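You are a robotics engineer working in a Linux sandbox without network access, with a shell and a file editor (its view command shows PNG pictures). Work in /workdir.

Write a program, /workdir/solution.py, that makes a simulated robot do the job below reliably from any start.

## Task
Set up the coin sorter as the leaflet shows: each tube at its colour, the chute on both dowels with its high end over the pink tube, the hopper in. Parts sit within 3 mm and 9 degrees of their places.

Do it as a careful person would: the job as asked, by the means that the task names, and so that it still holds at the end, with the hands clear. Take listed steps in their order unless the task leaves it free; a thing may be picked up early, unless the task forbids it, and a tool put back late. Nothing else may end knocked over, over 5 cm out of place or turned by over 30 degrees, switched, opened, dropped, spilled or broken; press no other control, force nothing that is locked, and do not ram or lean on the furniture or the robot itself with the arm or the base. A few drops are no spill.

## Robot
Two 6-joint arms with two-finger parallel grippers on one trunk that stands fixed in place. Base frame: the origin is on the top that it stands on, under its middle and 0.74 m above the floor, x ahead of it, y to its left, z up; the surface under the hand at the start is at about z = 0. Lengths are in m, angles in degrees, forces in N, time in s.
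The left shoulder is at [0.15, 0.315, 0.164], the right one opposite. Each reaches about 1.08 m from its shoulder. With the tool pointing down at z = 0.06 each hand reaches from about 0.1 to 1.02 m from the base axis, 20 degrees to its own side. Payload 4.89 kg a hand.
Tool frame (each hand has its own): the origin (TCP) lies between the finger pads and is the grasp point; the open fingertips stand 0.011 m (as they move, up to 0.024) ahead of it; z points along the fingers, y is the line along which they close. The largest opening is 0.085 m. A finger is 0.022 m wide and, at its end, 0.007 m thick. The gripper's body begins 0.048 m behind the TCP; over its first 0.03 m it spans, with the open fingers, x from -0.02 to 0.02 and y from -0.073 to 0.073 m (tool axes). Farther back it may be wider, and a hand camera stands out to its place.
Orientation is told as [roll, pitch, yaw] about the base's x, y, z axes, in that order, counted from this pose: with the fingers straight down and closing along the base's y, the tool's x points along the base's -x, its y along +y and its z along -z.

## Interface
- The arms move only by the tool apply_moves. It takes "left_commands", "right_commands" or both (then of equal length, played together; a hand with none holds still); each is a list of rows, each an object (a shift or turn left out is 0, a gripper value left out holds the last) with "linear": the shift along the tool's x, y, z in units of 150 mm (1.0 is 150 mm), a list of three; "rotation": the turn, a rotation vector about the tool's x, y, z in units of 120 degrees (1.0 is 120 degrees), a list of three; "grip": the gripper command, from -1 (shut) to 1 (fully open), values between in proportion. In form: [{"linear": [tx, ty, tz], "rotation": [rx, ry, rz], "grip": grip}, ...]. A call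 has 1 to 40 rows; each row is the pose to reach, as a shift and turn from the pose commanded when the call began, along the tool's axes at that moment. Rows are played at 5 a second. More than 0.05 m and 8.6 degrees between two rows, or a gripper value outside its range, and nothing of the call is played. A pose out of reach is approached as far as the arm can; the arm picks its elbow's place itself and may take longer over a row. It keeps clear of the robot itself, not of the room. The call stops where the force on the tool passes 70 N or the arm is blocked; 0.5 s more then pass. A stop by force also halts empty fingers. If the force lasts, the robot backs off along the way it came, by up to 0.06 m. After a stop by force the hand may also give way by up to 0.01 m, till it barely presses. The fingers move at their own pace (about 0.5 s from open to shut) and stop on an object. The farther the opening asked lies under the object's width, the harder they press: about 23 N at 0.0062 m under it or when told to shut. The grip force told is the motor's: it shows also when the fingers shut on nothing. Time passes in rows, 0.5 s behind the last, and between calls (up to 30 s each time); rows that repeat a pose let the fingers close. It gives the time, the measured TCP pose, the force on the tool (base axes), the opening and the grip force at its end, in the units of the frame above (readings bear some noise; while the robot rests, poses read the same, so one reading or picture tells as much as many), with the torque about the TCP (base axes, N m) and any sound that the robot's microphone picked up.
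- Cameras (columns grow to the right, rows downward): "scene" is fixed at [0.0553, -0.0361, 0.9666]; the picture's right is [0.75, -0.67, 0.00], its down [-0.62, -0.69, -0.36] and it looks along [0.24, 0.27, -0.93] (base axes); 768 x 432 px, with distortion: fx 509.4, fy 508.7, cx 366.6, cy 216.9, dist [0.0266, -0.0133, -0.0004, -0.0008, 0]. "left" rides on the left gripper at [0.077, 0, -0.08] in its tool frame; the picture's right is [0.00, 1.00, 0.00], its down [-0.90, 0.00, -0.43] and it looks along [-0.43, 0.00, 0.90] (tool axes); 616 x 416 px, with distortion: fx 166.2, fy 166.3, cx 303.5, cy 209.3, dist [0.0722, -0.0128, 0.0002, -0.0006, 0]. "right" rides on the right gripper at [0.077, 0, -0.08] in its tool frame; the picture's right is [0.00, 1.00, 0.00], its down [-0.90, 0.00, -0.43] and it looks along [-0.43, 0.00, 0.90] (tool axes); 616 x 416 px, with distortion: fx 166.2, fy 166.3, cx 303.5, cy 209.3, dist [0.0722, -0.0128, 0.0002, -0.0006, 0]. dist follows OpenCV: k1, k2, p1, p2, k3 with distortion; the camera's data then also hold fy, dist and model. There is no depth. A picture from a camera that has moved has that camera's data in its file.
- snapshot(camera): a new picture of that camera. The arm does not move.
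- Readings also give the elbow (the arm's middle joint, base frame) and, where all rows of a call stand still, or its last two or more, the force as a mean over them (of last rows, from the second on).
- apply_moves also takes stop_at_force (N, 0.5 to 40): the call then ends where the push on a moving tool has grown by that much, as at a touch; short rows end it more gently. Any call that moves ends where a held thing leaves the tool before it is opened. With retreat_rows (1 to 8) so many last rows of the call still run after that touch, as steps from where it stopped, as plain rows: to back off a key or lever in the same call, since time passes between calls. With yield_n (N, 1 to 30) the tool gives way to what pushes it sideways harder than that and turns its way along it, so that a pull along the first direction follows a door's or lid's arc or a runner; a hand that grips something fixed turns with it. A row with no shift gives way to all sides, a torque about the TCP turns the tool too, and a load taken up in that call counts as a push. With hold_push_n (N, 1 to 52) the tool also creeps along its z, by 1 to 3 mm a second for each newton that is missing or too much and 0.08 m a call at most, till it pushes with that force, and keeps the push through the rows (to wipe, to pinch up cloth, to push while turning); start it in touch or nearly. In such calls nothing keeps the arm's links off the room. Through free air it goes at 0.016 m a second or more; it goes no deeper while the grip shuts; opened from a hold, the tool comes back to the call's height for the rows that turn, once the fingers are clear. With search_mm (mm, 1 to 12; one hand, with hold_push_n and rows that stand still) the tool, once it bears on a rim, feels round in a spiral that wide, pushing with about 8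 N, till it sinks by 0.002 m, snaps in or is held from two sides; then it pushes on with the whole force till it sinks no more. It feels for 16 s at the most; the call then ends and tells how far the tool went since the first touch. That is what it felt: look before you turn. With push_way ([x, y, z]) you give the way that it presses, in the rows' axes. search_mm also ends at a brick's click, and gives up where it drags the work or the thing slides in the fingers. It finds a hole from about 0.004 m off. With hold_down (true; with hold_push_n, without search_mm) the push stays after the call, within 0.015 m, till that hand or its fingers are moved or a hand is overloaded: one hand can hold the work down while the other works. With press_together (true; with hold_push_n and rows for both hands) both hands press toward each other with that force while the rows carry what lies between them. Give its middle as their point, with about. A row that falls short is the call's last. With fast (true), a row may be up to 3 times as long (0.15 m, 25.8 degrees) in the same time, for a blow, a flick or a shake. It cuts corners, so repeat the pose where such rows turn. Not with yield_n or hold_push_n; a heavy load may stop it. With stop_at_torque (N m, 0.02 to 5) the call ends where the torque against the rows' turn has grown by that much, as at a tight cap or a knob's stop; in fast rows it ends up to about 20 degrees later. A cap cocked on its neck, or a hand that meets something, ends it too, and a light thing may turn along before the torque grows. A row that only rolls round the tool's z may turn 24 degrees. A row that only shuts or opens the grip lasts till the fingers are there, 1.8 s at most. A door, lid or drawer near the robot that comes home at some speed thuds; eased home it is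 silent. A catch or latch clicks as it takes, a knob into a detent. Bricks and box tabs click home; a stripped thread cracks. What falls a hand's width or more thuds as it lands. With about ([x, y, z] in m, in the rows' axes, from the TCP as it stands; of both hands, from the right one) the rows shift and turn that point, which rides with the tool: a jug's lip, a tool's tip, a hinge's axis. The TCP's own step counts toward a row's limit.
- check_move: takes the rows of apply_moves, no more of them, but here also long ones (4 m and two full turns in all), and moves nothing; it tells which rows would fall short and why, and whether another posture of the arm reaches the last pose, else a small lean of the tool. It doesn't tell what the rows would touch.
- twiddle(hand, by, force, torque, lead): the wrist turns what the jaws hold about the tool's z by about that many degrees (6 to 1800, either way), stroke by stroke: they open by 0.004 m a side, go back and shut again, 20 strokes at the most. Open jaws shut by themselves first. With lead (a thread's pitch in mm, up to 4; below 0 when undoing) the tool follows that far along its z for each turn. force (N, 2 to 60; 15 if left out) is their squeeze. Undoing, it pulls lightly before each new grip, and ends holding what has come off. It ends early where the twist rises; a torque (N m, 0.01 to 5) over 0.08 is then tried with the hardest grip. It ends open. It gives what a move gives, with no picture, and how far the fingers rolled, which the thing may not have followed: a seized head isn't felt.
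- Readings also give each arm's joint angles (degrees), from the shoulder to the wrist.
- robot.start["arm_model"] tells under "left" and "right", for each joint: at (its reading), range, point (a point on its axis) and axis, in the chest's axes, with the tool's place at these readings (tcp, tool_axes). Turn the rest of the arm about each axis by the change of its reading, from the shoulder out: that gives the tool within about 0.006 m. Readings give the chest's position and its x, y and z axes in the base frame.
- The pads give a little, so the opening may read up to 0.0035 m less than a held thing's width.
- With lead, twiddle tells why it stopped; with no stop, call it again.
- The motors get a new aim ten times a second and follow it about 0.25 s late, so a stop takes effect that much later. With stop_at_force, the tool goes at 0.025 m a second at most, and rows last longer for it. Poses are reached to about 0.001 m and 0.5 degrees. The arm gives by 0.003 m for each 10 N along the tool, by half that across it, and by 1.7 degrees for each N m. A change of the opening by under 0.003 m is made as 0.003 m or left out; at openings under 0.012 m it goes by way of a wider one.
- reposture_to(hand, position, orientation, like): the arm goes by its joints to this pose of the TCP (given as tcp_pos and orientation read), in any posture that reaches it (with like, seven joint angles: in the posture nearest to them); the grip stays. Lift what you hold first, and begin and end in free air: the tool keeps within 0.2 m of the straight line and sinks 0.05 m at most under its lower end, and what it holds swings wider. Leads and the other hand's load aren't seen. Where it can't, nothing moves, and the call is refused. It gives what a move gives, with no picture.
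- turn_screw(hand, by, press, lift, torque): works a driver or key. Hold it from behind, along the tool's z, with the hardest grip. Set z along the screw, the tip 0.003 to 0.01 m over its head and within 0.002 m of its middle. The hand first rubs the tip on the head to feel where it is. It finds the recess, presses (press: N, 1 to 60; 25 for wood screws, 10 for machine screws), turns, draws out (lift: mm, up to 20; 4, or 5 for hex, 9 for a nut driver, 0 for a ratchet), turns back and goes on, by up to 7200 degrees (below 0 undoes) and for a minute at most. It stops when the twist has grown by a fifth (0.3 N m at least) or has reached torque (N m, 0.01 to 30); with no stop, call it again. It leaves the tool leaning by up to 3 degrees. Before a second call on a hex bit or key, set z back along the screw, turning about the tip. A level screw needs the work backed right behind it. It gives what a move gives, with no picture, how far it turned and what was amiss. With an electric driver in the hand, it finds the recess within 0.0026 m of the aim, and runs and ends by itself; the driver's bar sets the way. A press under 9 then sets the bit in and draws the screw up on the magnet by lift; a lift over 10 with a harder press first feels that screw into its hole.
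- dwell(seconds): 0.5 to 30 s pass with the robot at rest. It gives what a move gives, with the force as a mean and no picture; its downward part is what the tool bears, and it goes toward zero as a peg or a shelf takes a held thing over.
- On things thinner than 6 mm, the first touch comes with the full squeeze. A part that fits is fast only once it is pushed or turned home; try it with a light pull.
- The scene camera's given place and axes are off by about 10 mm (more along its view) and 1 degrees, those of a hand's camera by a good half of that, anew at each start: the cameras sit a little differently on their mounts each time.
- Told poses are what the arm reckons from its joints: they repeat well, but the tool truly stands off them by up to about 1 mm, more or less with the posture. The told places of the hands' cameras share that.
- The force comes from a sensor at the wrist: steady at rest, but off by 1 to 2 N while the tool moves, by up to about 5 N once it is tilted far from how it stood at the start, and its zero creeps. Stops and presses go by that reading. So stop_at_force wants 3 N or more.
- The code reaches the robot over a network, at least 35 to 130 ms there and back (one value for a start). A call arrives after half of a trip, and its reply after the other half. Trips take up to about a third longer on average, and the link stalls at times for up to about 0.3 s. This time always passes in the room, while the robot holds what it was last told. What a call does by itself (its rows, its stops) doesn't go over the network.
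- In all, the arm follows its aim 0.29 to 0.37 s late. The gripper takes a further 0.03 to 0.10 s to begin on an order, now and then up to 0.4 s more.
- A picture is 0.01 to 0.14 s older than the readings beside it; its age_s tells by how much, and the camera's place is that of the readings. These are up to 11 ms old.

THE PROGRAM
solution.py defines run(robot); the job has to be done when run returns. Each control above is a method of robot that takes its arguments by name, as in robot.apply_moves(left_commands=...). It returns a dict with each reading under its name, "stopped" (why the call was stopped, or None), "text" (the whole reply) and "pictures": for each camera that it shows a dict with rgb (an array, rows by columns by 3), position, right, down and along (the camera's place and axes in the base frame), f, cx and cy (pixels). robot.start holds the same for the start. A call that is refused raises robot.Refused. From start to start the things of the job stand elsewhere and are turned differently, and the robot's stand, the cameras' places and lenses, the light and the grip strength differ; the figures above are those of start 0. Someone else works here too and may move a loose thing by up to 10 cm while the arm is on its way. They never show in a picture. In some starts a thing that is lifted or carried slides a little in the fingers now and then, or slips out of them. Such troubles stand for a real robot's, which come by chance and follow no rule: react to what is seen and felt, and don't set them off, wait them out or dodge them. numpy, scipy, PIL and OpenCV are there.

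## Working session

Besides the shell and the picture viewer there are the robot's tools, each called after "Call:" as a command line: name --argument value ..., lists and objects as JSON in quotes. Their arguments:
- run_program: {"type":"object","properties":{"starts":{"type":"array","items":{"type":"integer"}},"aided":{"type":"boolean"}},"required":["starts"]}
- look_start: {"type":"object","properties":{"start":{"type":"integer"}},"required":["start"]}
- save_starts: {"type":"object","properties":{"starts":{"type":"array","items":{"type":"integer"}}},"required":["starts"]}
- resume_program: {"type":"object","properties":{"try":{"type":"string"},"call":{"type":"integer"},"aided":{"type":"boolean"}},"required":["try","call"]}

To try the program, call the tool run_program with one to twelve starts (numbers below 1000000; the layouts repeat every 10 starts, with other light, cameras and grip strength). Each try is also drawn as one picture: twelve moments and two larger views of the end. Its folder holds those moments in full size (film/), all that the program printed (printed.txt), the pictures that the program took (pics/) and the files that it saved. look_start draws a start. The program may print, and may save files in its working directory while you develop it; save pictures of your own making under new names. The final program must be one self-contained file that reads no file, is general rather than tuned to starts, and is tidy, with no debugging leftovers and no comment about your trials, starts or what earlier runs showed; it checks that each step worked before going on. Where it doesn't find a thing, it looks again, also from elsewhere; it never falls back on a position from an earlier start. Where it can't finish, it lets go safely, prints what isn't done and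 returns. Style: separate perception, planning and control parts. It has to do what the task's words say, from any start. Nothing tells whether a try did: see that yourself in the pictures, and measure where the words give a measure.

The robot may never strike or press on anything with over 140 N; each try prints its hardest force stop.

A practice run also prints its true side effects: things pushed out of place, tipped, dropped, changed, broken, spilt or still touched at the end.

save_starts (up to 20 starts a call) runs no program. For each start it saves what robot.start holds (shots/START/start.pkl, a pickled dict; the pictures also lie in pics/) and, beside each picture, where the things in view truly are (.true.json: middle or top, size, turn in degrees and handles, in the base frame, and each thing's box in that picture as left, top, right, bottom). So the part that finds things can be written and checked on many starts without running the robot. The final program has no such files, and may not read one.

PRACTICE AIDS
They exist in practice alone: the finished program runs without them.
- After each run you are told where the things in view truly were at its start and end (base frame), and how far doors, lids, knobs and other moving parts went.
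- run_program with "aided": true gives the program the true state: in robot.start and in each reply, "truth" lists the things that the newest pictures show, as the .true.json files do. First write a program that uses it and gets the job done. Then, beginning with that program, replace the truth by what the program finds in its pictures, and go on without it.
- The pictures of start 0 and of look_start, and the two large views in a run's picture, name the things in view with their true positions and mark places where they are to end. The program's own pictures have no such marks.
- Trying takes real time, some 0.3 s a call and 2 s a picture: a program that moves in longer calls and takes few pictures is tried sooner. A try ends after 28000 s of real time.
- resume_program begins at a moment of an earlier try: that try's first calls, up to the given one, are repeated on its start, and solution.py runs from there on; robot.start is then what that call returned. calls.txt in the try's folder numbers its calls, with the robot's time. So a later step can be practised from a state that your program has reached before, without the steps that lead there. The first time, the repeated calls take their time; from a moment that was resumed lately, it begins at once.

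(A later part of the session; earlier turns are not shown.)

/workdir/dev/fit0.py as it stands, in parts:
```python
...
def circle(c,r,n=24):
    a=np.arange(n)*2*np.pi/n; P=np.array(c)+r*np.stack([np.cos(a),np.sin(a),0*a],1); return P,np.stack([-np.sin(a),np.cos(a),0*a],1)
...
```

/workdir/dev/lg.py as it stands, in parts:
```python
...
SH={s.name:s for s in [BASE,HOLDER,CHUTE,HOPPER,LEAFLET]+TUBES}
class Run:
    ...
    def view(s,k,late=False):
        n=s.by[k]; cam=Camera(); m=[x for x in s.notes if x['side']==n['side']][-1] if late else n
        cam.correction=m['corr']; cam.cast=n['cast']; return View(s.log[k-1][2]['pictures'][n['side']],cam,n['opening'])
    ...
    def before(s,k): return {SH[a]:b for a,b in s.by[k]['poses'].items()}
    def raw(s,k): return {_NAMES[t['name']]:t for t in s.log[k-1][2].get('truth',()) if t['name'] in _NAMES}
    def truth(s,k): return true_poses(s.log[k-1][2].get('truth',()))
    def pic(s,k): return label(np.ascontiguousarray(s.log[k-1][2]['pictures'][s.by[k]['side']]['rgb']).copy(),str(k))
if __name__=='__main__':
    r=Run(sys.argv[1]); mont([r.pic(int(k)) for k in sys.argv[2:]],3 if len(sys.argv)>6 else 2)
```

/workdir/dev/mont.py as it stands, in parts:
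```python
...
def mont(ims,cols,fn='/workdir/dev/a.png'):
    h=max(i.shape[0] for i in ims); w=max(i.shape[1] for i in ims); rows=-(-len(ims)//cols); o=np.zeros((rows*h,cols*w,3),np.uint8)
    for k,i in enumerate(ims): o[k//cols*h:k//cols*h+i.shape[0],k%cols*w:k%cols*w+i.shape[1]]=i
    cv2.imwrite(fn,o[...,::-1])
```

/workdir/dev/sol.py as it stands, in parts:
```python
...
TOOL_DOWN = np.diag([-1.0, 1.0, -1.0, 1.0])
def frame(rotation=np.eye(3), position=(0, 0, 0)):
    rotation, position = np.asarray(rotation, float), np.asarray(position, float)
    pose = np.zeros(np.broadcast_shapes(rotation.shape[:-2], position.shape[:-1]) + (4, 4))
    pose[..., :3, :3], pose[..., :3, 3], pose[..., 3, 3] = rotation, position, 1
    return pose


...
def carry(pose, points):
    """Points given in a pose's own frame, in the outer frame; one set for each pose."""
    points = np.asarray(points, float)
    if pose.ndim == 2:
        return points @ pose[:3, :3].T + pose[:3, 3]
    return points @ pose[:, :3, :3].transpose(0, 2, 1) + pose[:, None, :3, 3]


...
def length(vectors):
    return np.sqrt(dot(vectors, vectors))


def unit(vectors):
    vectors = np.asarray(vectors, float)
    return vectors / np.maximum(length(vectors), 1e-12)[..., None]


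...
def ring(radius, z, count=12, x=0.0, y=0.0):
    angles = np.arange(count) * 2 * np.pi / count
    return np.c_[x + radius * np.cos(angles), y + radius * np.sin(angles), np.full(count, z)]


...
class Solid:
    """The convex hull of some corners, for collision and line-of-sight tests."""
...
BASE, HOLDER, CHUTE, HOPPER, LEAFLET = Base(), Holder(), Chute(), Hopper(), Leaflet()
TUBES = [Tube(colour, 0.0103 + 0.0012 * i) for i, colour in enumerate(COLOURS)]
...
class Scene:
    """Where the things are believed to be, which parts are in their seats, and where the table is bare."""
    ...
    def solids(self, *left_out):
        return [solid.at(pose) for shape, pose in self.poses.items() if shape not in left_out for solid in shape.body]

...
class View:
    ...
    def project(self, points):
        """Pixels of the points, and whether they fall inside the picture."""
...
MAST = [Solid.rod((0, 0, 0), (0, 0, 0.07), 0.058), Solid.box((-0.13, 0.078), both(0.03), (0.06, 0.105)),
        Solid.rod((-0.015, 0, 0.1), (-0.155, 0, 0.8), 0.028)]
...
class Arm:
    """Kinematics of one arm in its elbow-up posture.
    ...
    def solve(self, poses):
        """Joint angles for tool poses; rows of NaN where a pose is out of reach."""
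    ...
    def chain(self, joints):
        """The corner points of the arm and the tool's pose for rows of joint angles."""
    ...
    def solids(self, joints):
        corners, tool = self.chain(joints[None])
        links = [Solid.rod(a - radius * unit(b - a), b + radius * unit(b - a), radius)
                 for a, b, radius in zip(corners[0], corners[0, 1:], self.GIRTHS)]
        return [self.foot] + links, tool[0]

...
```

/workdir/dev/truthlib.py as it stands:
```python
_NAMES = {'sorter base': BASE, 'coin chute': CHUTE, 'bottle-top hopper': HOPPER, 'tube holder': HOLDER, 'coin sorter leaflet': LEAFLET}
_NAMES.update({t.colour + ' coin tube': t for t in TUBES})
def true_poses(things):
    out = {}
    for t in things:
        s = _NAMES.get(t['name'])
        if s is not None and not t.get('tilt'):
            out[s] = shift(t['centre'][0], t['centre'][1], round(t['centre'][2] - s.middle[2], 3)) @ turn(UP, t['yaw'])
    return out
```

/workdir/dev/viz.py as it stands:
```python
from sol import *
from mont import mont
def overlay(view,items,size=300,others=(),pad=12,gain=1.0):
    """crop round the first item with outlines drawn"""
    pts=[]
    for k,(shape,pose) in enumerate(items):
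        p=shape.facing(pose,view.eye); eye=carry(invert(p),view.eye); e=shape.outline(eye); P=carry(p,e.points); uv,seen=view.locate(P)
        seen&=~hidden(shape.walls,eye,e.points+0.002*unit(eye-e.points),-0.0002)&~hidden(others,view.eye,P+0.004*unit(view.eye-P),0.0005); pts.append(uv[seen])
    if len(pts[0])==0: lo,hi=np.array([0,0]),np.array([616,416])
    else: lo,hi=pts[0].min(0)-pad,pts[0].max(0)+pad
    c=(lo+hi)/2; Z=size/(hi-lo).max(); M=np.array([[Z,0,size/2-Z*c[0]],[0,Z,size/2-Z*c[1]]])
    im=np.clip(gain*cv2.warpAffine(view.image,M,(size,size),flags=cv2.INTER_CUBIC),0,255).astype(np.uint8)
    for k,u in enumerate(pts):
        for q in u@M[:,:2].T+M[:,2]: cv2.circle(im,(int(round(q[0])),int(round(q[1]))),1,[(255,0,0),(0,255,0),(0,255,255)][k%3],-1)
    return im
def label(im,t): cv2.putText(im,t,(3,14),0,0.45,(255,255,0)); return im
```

View /workdir/dev/a.png

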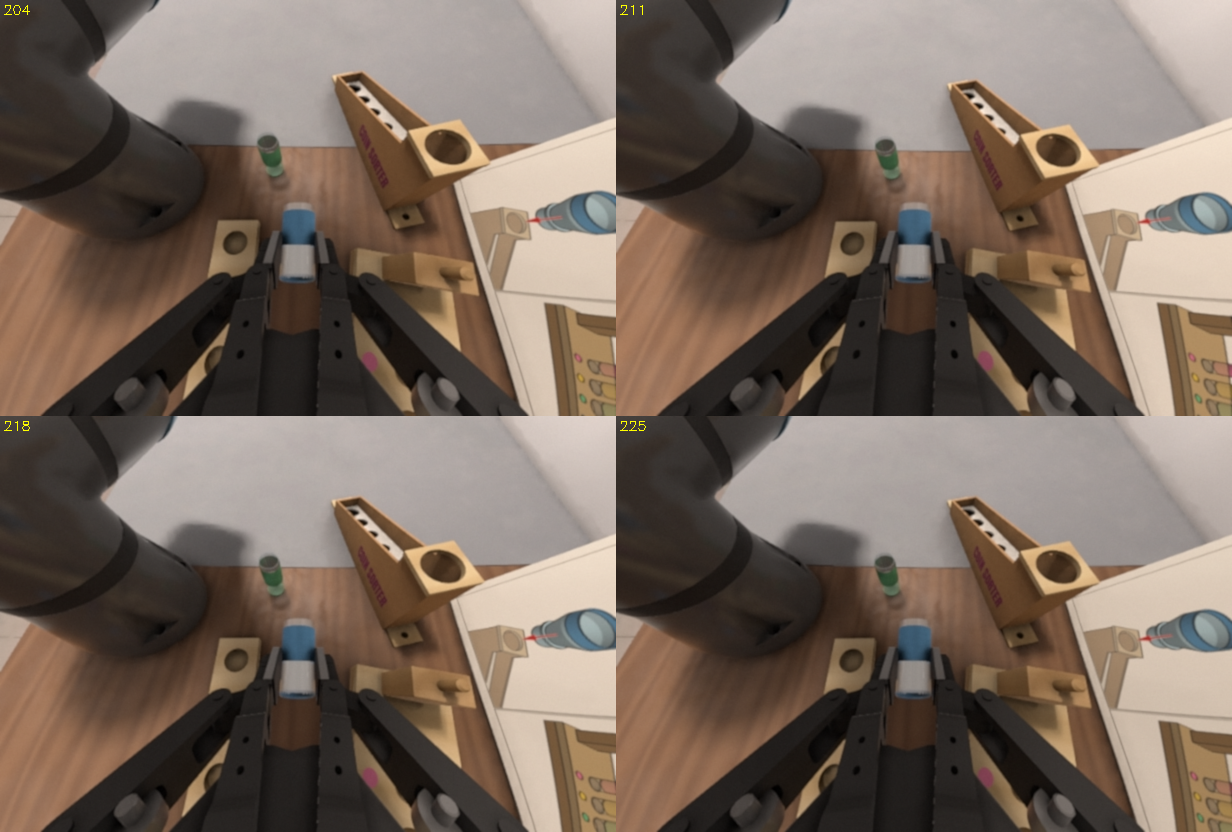

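```bash
cd /workdir/dev; python - <<'E'
from lg import *
np.set_printoptions(precision=3,suppress=True)
r=Run('017_start7')
st=r.start
chest, model = np.array(st["chest position"]), st["arm_model"]
arm=Arm('right',chest+model['right']['point'][0])
for k,kk in ((205,204),(212,211),(219,218),(227,230),(228,230)):
    rep=r.log[k-1][2]
    pose=frame(Rotation.from_euler('xyz',rep['right_orientation'],degrees=True).as_matrix(),rep['right_tcp_pos'])@TOOL_DOWN
    j=arm.solve(pose[None]); c=arm.chain(j)[0][0]
    b=r.truth(kk)[BASE]
    ax=unit(c[4]-c[3]); lat=unit(c[5]-c[4]); R=np.c_[ax,lat,np.cross(ax,lat)]
    print(k,c[4],'dowel',(carry(b,(0.13,0,0.102))-c[4])@R,'post',[(carry(b,(x,y,0.084))-c[4])@R for x in (.119,.141) for y in (-.02,.02)], [l for l in rep['text'].split('\n') if 'lean' in l])
E
python - <<'E'
import cv2
a=cv2.imread('/workdir/runs/017_start7/film/09_385s.png'); print(a.shape)
cv2.imwrite('/workdir/dev/a.png',cv2.resize(a[130:290,230:470],None,fx=5,fy=5,interpolation=cv2.INTER_CUBIC))
E
```

```text
205 [ 0.34  -0.005  0.163] dowel [0.076 0.037 0.002] post [array([ 0.092,  0.06 , -0.007]), array([0.101, 0.024, 0.007]), array([ 0.08 ,  0.051, -0.023]), array([ 0.09 ,  0.014, -0.009])] ['the right forearm leant on something, up to 74 N']
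212 [ 0.34  -0.006  0.161] dowel [0.075 0.038 0.005] post [array([ 0.091,  0.061, -0.004]), array([0.101, 0.024, 0.01 ]), array([ 0.08 ,  0.051, -0.02 ]), array([ 0.089,  0.015, -0.006])] ['the right forearm leant on something, up to 71 N']
219 [ 0.34  -0.006  0.161] dowel [0.076 0.039 0.005] post [array([ 0.091,  0.062, -0.004]), array([0.101, 0.025, 0.01 ]), array([ 0.08 ,  0.052, -0.02 ]), array([ 0.09 ,  0.016, -0.006])] ['the right forearm leant on something, up to 82 N']
227 [0.342 0.002 0.15 ] dowel [0.063 0.036 0.007] post [array([ 0.078,  0.059, -0.002]), array([0.088, 0.023, 0.012]), array([ 0.067,  0.05 , -0.018]), array([ 0.077,  0.013, -0.005])] ['the right forearm leant on something, up to 82 N']
228 [0.342 0.002 0.15 ] dowel [0.063 0.036 0.007] post [array([ 0.078,  0.059, -0.002]), array([0.088, 0.022, 0.012]), array([ 0.067,  0.049, -0.019]), array([ 0.077,  0.013, -0.005])] ['the right forearm leant on something, up to 22 N']
(400, 640, 3)
```

View /workdir/dev/a.png

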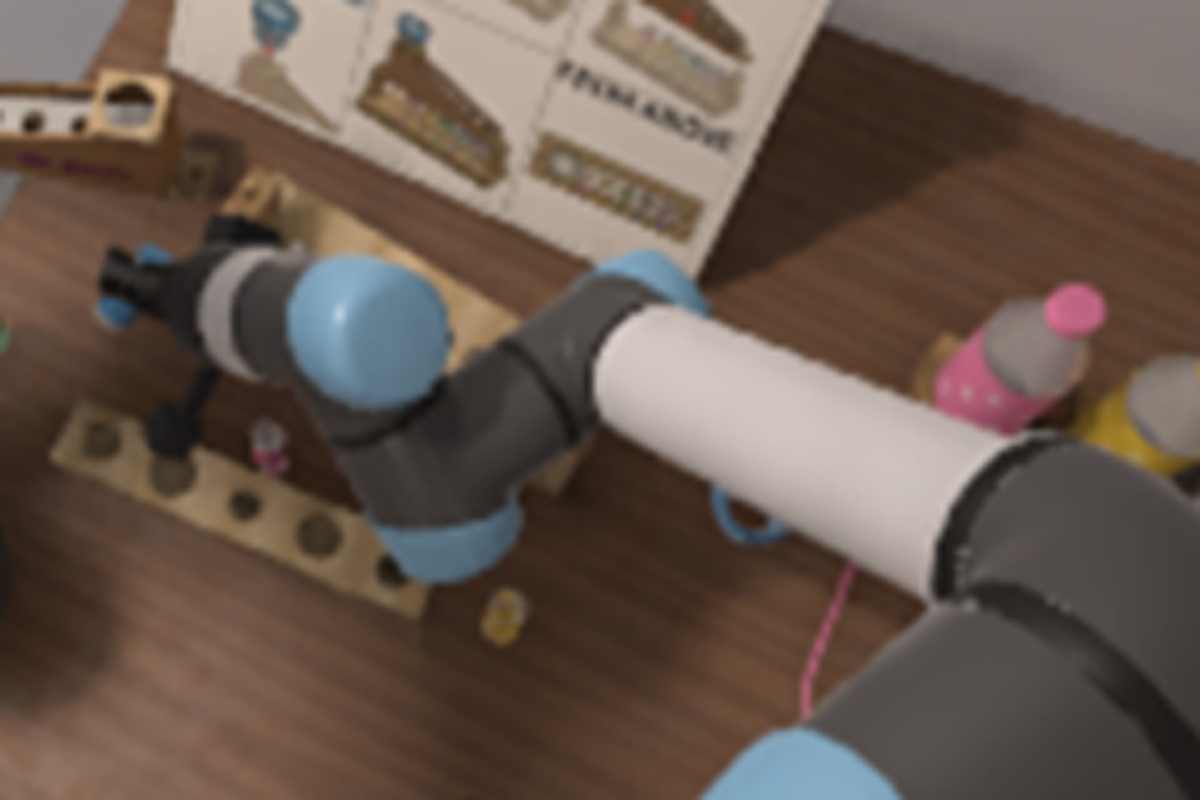

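```bash
cd /workdir/dev; cat plantest.py truthlib.py viz.py mont.py recorder.py | cut -c1-220; ls ../shots | head -30
```

```text
from sol import *
import pickle,time,json
exec(open('truthlib.py').read())
for n in range(10):
    s=pickle.load(open(f'../shots/{n}/start.pkl','rb'))
    arms=[Arm(side,np.array(s['chest position'])+s['arm_model'][side]['point'][0]) for side in ('right','left')]
    sc=Scene(); pl=Planner(sc,arms)
    for c in ['scene','left','right']: sc.poses.update(true_poses(json.load(open(f'../shots/{n}/pics/000_{c}.true.json'))['things']))
    out=[];t=time.time()
    for part in SEATS:
        ts=pl.transfers(part,sc.poses[part],sc.seat(part),arms)
        o=part.name[:4]+':'
        if ts:
            x=ts[0]; ld=Load(part,invert(x.grasp)); w=next(pl.routes(x.arm,raised(x.pick,HOVER),raised(x.place,HOVER),part.width,ld),None)
            o+='%s%.1f/%d/%s'%(x.arm.side[0],x.cost,round(180-tilt_of(x.pick)),None if w is None else '%d,%.2f'%(len(w),w[:,2,3].max()))
            o+=' (%s)'%next(('%.1f'%y.cost for y in ts if y.arm is not x.arm),'-')
        out.append(o); sc.poses[part]=sc.seat(part)
    print(n,' '.join(out),'%.0fs'%(time.time()-t))
_NAMES = {'sorter base': BASE, 'coin chute': CHUTE, 'bottle-top hopper': HOPPER, 'tube holder': HOLDER, 'coin sorter leaflet': LEAFLET}
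_NAMES.update({t.colour + ' coin tube': t for t in TUBES})
def true_poses(things):
    out = {}
    for t in things:
        s = _NAMES.get(t['name'])
        if s is not None and not t.get('tilt'):
            out[s] = shift(t['centre'][0], t['centre'][1], round(t['centre'][2] - s.middle[2], 3)) @ turn(UP, t['yaw'])
    return out
from sol import *
from mont import mont
def overlay(view,items,size=300,others=(),pad=12,gain=1.0):
    """crop round the first item with outlines drawn"""
    pts=[]
    for k,(shape,pose) in enumerate(items):
        p=shape.facing(pose,view.eye); eye=carry(invert(p),view.eye); e=shape.outline(eye); P=carry(p,e.points); uv,seen=view.locate(P)
        seen&=~hidden(shape.walls,eye,e.points+0.002*unit(eye-e.points),-0.0002)&~hidden(others,view.eye,P+0.004*unit(view.eye-P),0.0005); pts.append(uv[seen])
    if len(pts[0])==0: lo,hi=np.array([0,0]),np.array([616,416])
    else: lo,hi=pts[0].min(0)-pad,pts[0].max(0)+pad
    c=(lo+hi)/2; Z=size/(hi-lo).max(); M=np.array([[Z,0,size/2-Z*c[0]],[0,Z,size/2-Z*c[1]]])
    im=np.clip(gain*cv2.warpAffine(view.image,M,(size,size),flags=cv2.INTER_CUBIC),0,255).astype(np.uint8)
    for k,u in enumerate(pts):
        for q in u@M[:,:2].T+M[:,2]: cv2.circle(im,(int(round(q[0])),int(round(q[1]))),1,[(255,0,0),(0,255,0),(0,255,255)][k%3],-1)
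    return im
def label(im,t): cv2.putText(im,t,(3,14),0,0.45,(255,255,0)); return im
import sys,pickle,cv2,numpy as np
def mont(ims,cols,fn='/workdir/dev/a.png'):
    h=max(i.shape[0] for i in ims); w=max(i.shape[1] for i in ims); rows=-(-len(ims)//cols); o=np.zeros((rows*h,cols*w,3),np.uint8)
    for k,i in enumerate(ims): o[k//cols*h:k//cols*h+i.shape[0],k%cols*w:k%cols*w+i.shape[1]]=i
    cv2.imwrite(fn,o[...,::-1])
import pickle as _pickle, time as _time, traceback as _tb
class _Recorder:
    def __init__(s, robot):
        s.robot = robot; s.start = robot.start; s.Refused = robot.Refused; s.log = []; s.n = 0; s.truth = {}
    def __getattr__(s, name):
        def call(**kw):
            try: r = getattr(s.robot, name)(**kw)
            except s.Refused as e:
                s.log.append((name, kw, ('refused', str(e)))); print('   REFUSED', name, str(e)[:200]); raise
            s.log.append((name, kw, r))
            if name == 'apply_moves':
                side = 'left' if 'left_commands' in kw else 'right'
                heard = [l for l in r['text'].split('\n') if 'heard' in l or 'short' in l]
                opts = {k: v for k, v in kw.items() if 'commands' not in k and k != 'push_way'}
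                if opts or r['stopped'] or heard:
                    print('   [%d] t%.0f' % (len(s.log), r['time_s']), side, opts, r[side + '_tcp_pos'], 'F', r[side + '_contact_force'], 'w', r[side + '_gripper_width'], (r['stopped'] or '')[:60], [h[:120] for h in hear
            if name == 'check_move' and 'fall short' in r['text']: print('   [%d] check:' % len(s.log), r['text'][:160].replace('\n', ' '))
            return r
        return call
_run = run; _SHOWN = globals().get("_SHOWN", 8)
def run(robot):
    rec = _Recorder(robot); t = _time.time(); c = _time.process_time()
    import contextlib, io
    out = io.StringIO()
    try:
        with contextlib.redirect_stdout(out): _run(rec)
    except BaseException: out.write(_tb.format_exc()); print(_tb.format_exc()[-600:])
    finally:
        open('trace.txt', 'w').write(out.getvalue())
        print('\n'.join([l[:150] for l in out.getvalue().split('\n') if l and not l.startswith((' ', 'route'))][-_SHOWN:]))
        _pickle.dump((rec.start, rec.log, globals().get('_notes')), open('log.pkl', 'wb'))
        print('calls', len(rec.log), 'pics', sum(l[0] == 'snapshot' for l in rec.log), 'real %.0f cpu %.0f' % (_time.time() - t, _time.process_time() - c))
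0
1
10
11
12
13
14
15
16
17
18
19
2
3
4
5
6
7
8
9
```

```bash
cd /workdir/dev; cat > mp.py <<'E'
from lg import *
def px(p): p=np.asarray(p); return np.stack([(1.05-p[...,1])*400,(0.75-p[...,0])*400],-1).round().astype(np.int32)
def draw(scene,extra=(),title=''):
    im=np.full((360,660,3),255,np.uint8)
    def poly(pts,c,t=1): cv2.polylines(im,[cv2.convexHull(px(pts))],True,c,t)
    for s in scene.spots: cv2.circle(im,tuple(px(s).tolist()),2,(0,180,0),-1)
    for s in scene.clutter: poly(s.corners,(255,0,0))
    for s in scene.solids(): poly(s.corners,(0,0,0))
    for s in MAST: poly(s.corners,(120,120,120))
    for y in (-.42,.42): poly(ring(0.075,0,12,0.06,y),(120,120,120))
    for pts,c in extra: poly(pts,c,2)
    cv2.putText(im,title,(3,14),0,0.5,(0,0,255)); return im
def scene_of(r,k):
    sc=Scene(); sc.poses=r.before(k); st=r.by[k]['state']; sc.clutter=[Solid(c) for c in st['clutter']]; sc.spots=st['spots']; sc.seated={SH[a] for a in st['seated']}; return sc
if __name__=='__main__':
    ims=[]
    for n in sys.argv[1:]:
        r=Run(n); k=[k for k in sorted(r.by) if len(r.by[k].get('state',{}).get('spots',()))][0]
        ims.append(draw(scene_of(r,k),title=n))
    mont(ims,2)
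E
python mp.py 017_start7 017_start8 014_start3 014_start5
```

```text
(no output)
```

View /workdir/dev/a.png

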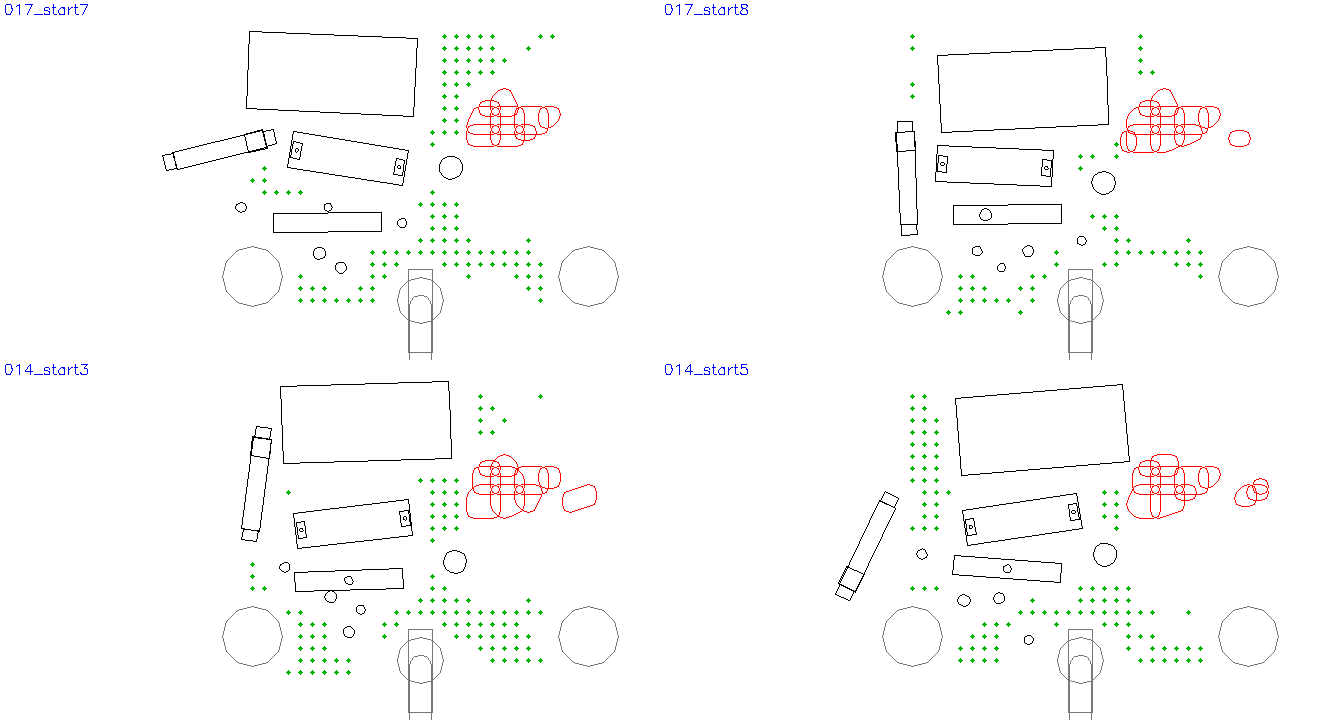

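```bash
cd /workdir/dev; cat > t9.py <<'E'
from lg import *
ims=[]
for name,ks,tube in (('017_start7',(138,141,144,165,168,172,175,187,230,263,280),TUBES[3]),('017_start8',(78,81,84,96),TUBES[4])):
    r=Run(name)
    for k in ks:
        if k not in r.by: print('no',k); continue
        v=r.view(k); t=r.raw(k).get(tube)
        if t is None: continue
        print(k,{a:b for a,b in t.items() if a!='box'})
        uv,_=v.project(np.array(t['centre'])); Z=3.2*length(np.array(t['centre'])-v.eye)/0.16
        M=np.array([[Z,0,150-Z*uv[0]],[0,Z,150-Z*uv[1]]])
        ims.append(label(np.clip(cv2.warpAffine(r.pic(k),M,(300,300),flags=cv2.INTER_CUBIC),0,255).astype(np.uint8),str(k)))
mont(ims,5)
E
python t9.py
```

```text
138 {'name': 'blue coin tube', 'centre': [0.278, 0.235, 0.014], 'size': [0.028, 0.028, 0.06], 'yaw': -94.0, 'tilt': 90, 'foot_top_z': [-0.005, 0.033]}
141 {'name': 'blue coin tube', 'centre': [0.278, 0.235, 0.014], 'size': [0.028, 0.028, 0.06], 'yaw': -94.0, 'tilt': 90, 'foot_top_z': [-0.005, 0.033]}
144 {'name': 'blue coin tube', 'centre': [0.278, 0.235, 0.014], 'size': [0.028, 0.028, 0.06], 'yaw': -94.0, 'tilt': 90, 'foot_top_z': [-0.005, 0.033]}
165 {'name': 'blue coin tube', 'centre': [0.278, 0.235, 0.014], 'size': [0.028, 0.028, 0.06], 'yaw': -94.0, 'tilt': 90, 'foot_top_z': [-0.005, 0.033]}
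168 {'name': 'blue coin tube', 'centre': [0.278, 0.235, 0.014], 'size': [0.028, 0.028, 0.06], 'yaw': -94.0, 'tilt': 90, 'foot_top_z': [-0.005, 0.033]}
172 {'name': 'blue coin tube', 'centre': [0.278, 0.235, 0.014], 'size': [0.028, 0.028, 0.06], 'yaw': -94.0, 'tilt': 90, 'foot_top_z': [-0.005, 0.033]}
175 {'name': 'blue coin tube', 'centre': [0.278, 0.235, 0.014], 'size': [0.028, 0.028, 0.06], 'yaw': -94.0, 'tilt': 90, 'foot_top_z': [-0.005, 0.033]}
187 {'name': 'blue coin tube', 'centre': [0.304, 0.391, 0.014], 'size': [0.028, 0.028, 0.06], 'yaw': -45.0, 'tilt': 90, 'foot_top_z': [-0.004, 0.032]}
230 {'name': 'blue coin tube', 'centre': [0.272, 0.346, 0.014], 'size': [0.028, 0.028, 0.06], 'yaw': 0.0, 'tilt': 90, 'foot_top_z': [-0.003, 0.031]}
263 {'name': 'blue coin tube', 'centre': [0.272, 0.346, 0.014], 'size': [0.028, 0.028, 0.06], 'yaw': 0.0, 'tilt': 90, 'foot_top_z': [-0.003, 0.031]}
280 {'name': 'blue coin tube', 'centre': [0.06, 0.122, 0.014], 'size': [0.028, 0.028, 0.06], 'yaw': 90.0, 'tilt': 90, 'foot_top_z': [-0.001, 0.029]}
78 {'name': 'purple coin tube', 'centre': [0.262, 0.159, 0.015], 'size': [0.03, 0.03, 0.06], 'yaw': 17.0, 'tilt': 90, 'foot_top_z': [0.0, 0.03]}
81 {'name': 'purple coin tube', 'centre': [0.262, 0.159, 0.015], 'size': [0.03, 0.03, 0.06], 'yaw': 17.0, 'tilt': 90, 'foot_top_z': [0.0, 0.03]}
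84 {'name': 'purple coin tube', 'centre': [0.262, 0.159, 0.015], 'size': [0.03, 0.03, 0.06], 'yaw': 17.0, 'tilt': 90, 'foot_top_z': [0.0, 0.03]}
96 {'name': 'purple coin tube', 'centre': [0.262, 0.159, 0.015], 'size': [0.03, 0.03, 0.06], 'yaw': 17.0, 'tilt': 90, 'foot_top_z': [0.0, 0.03]}
```

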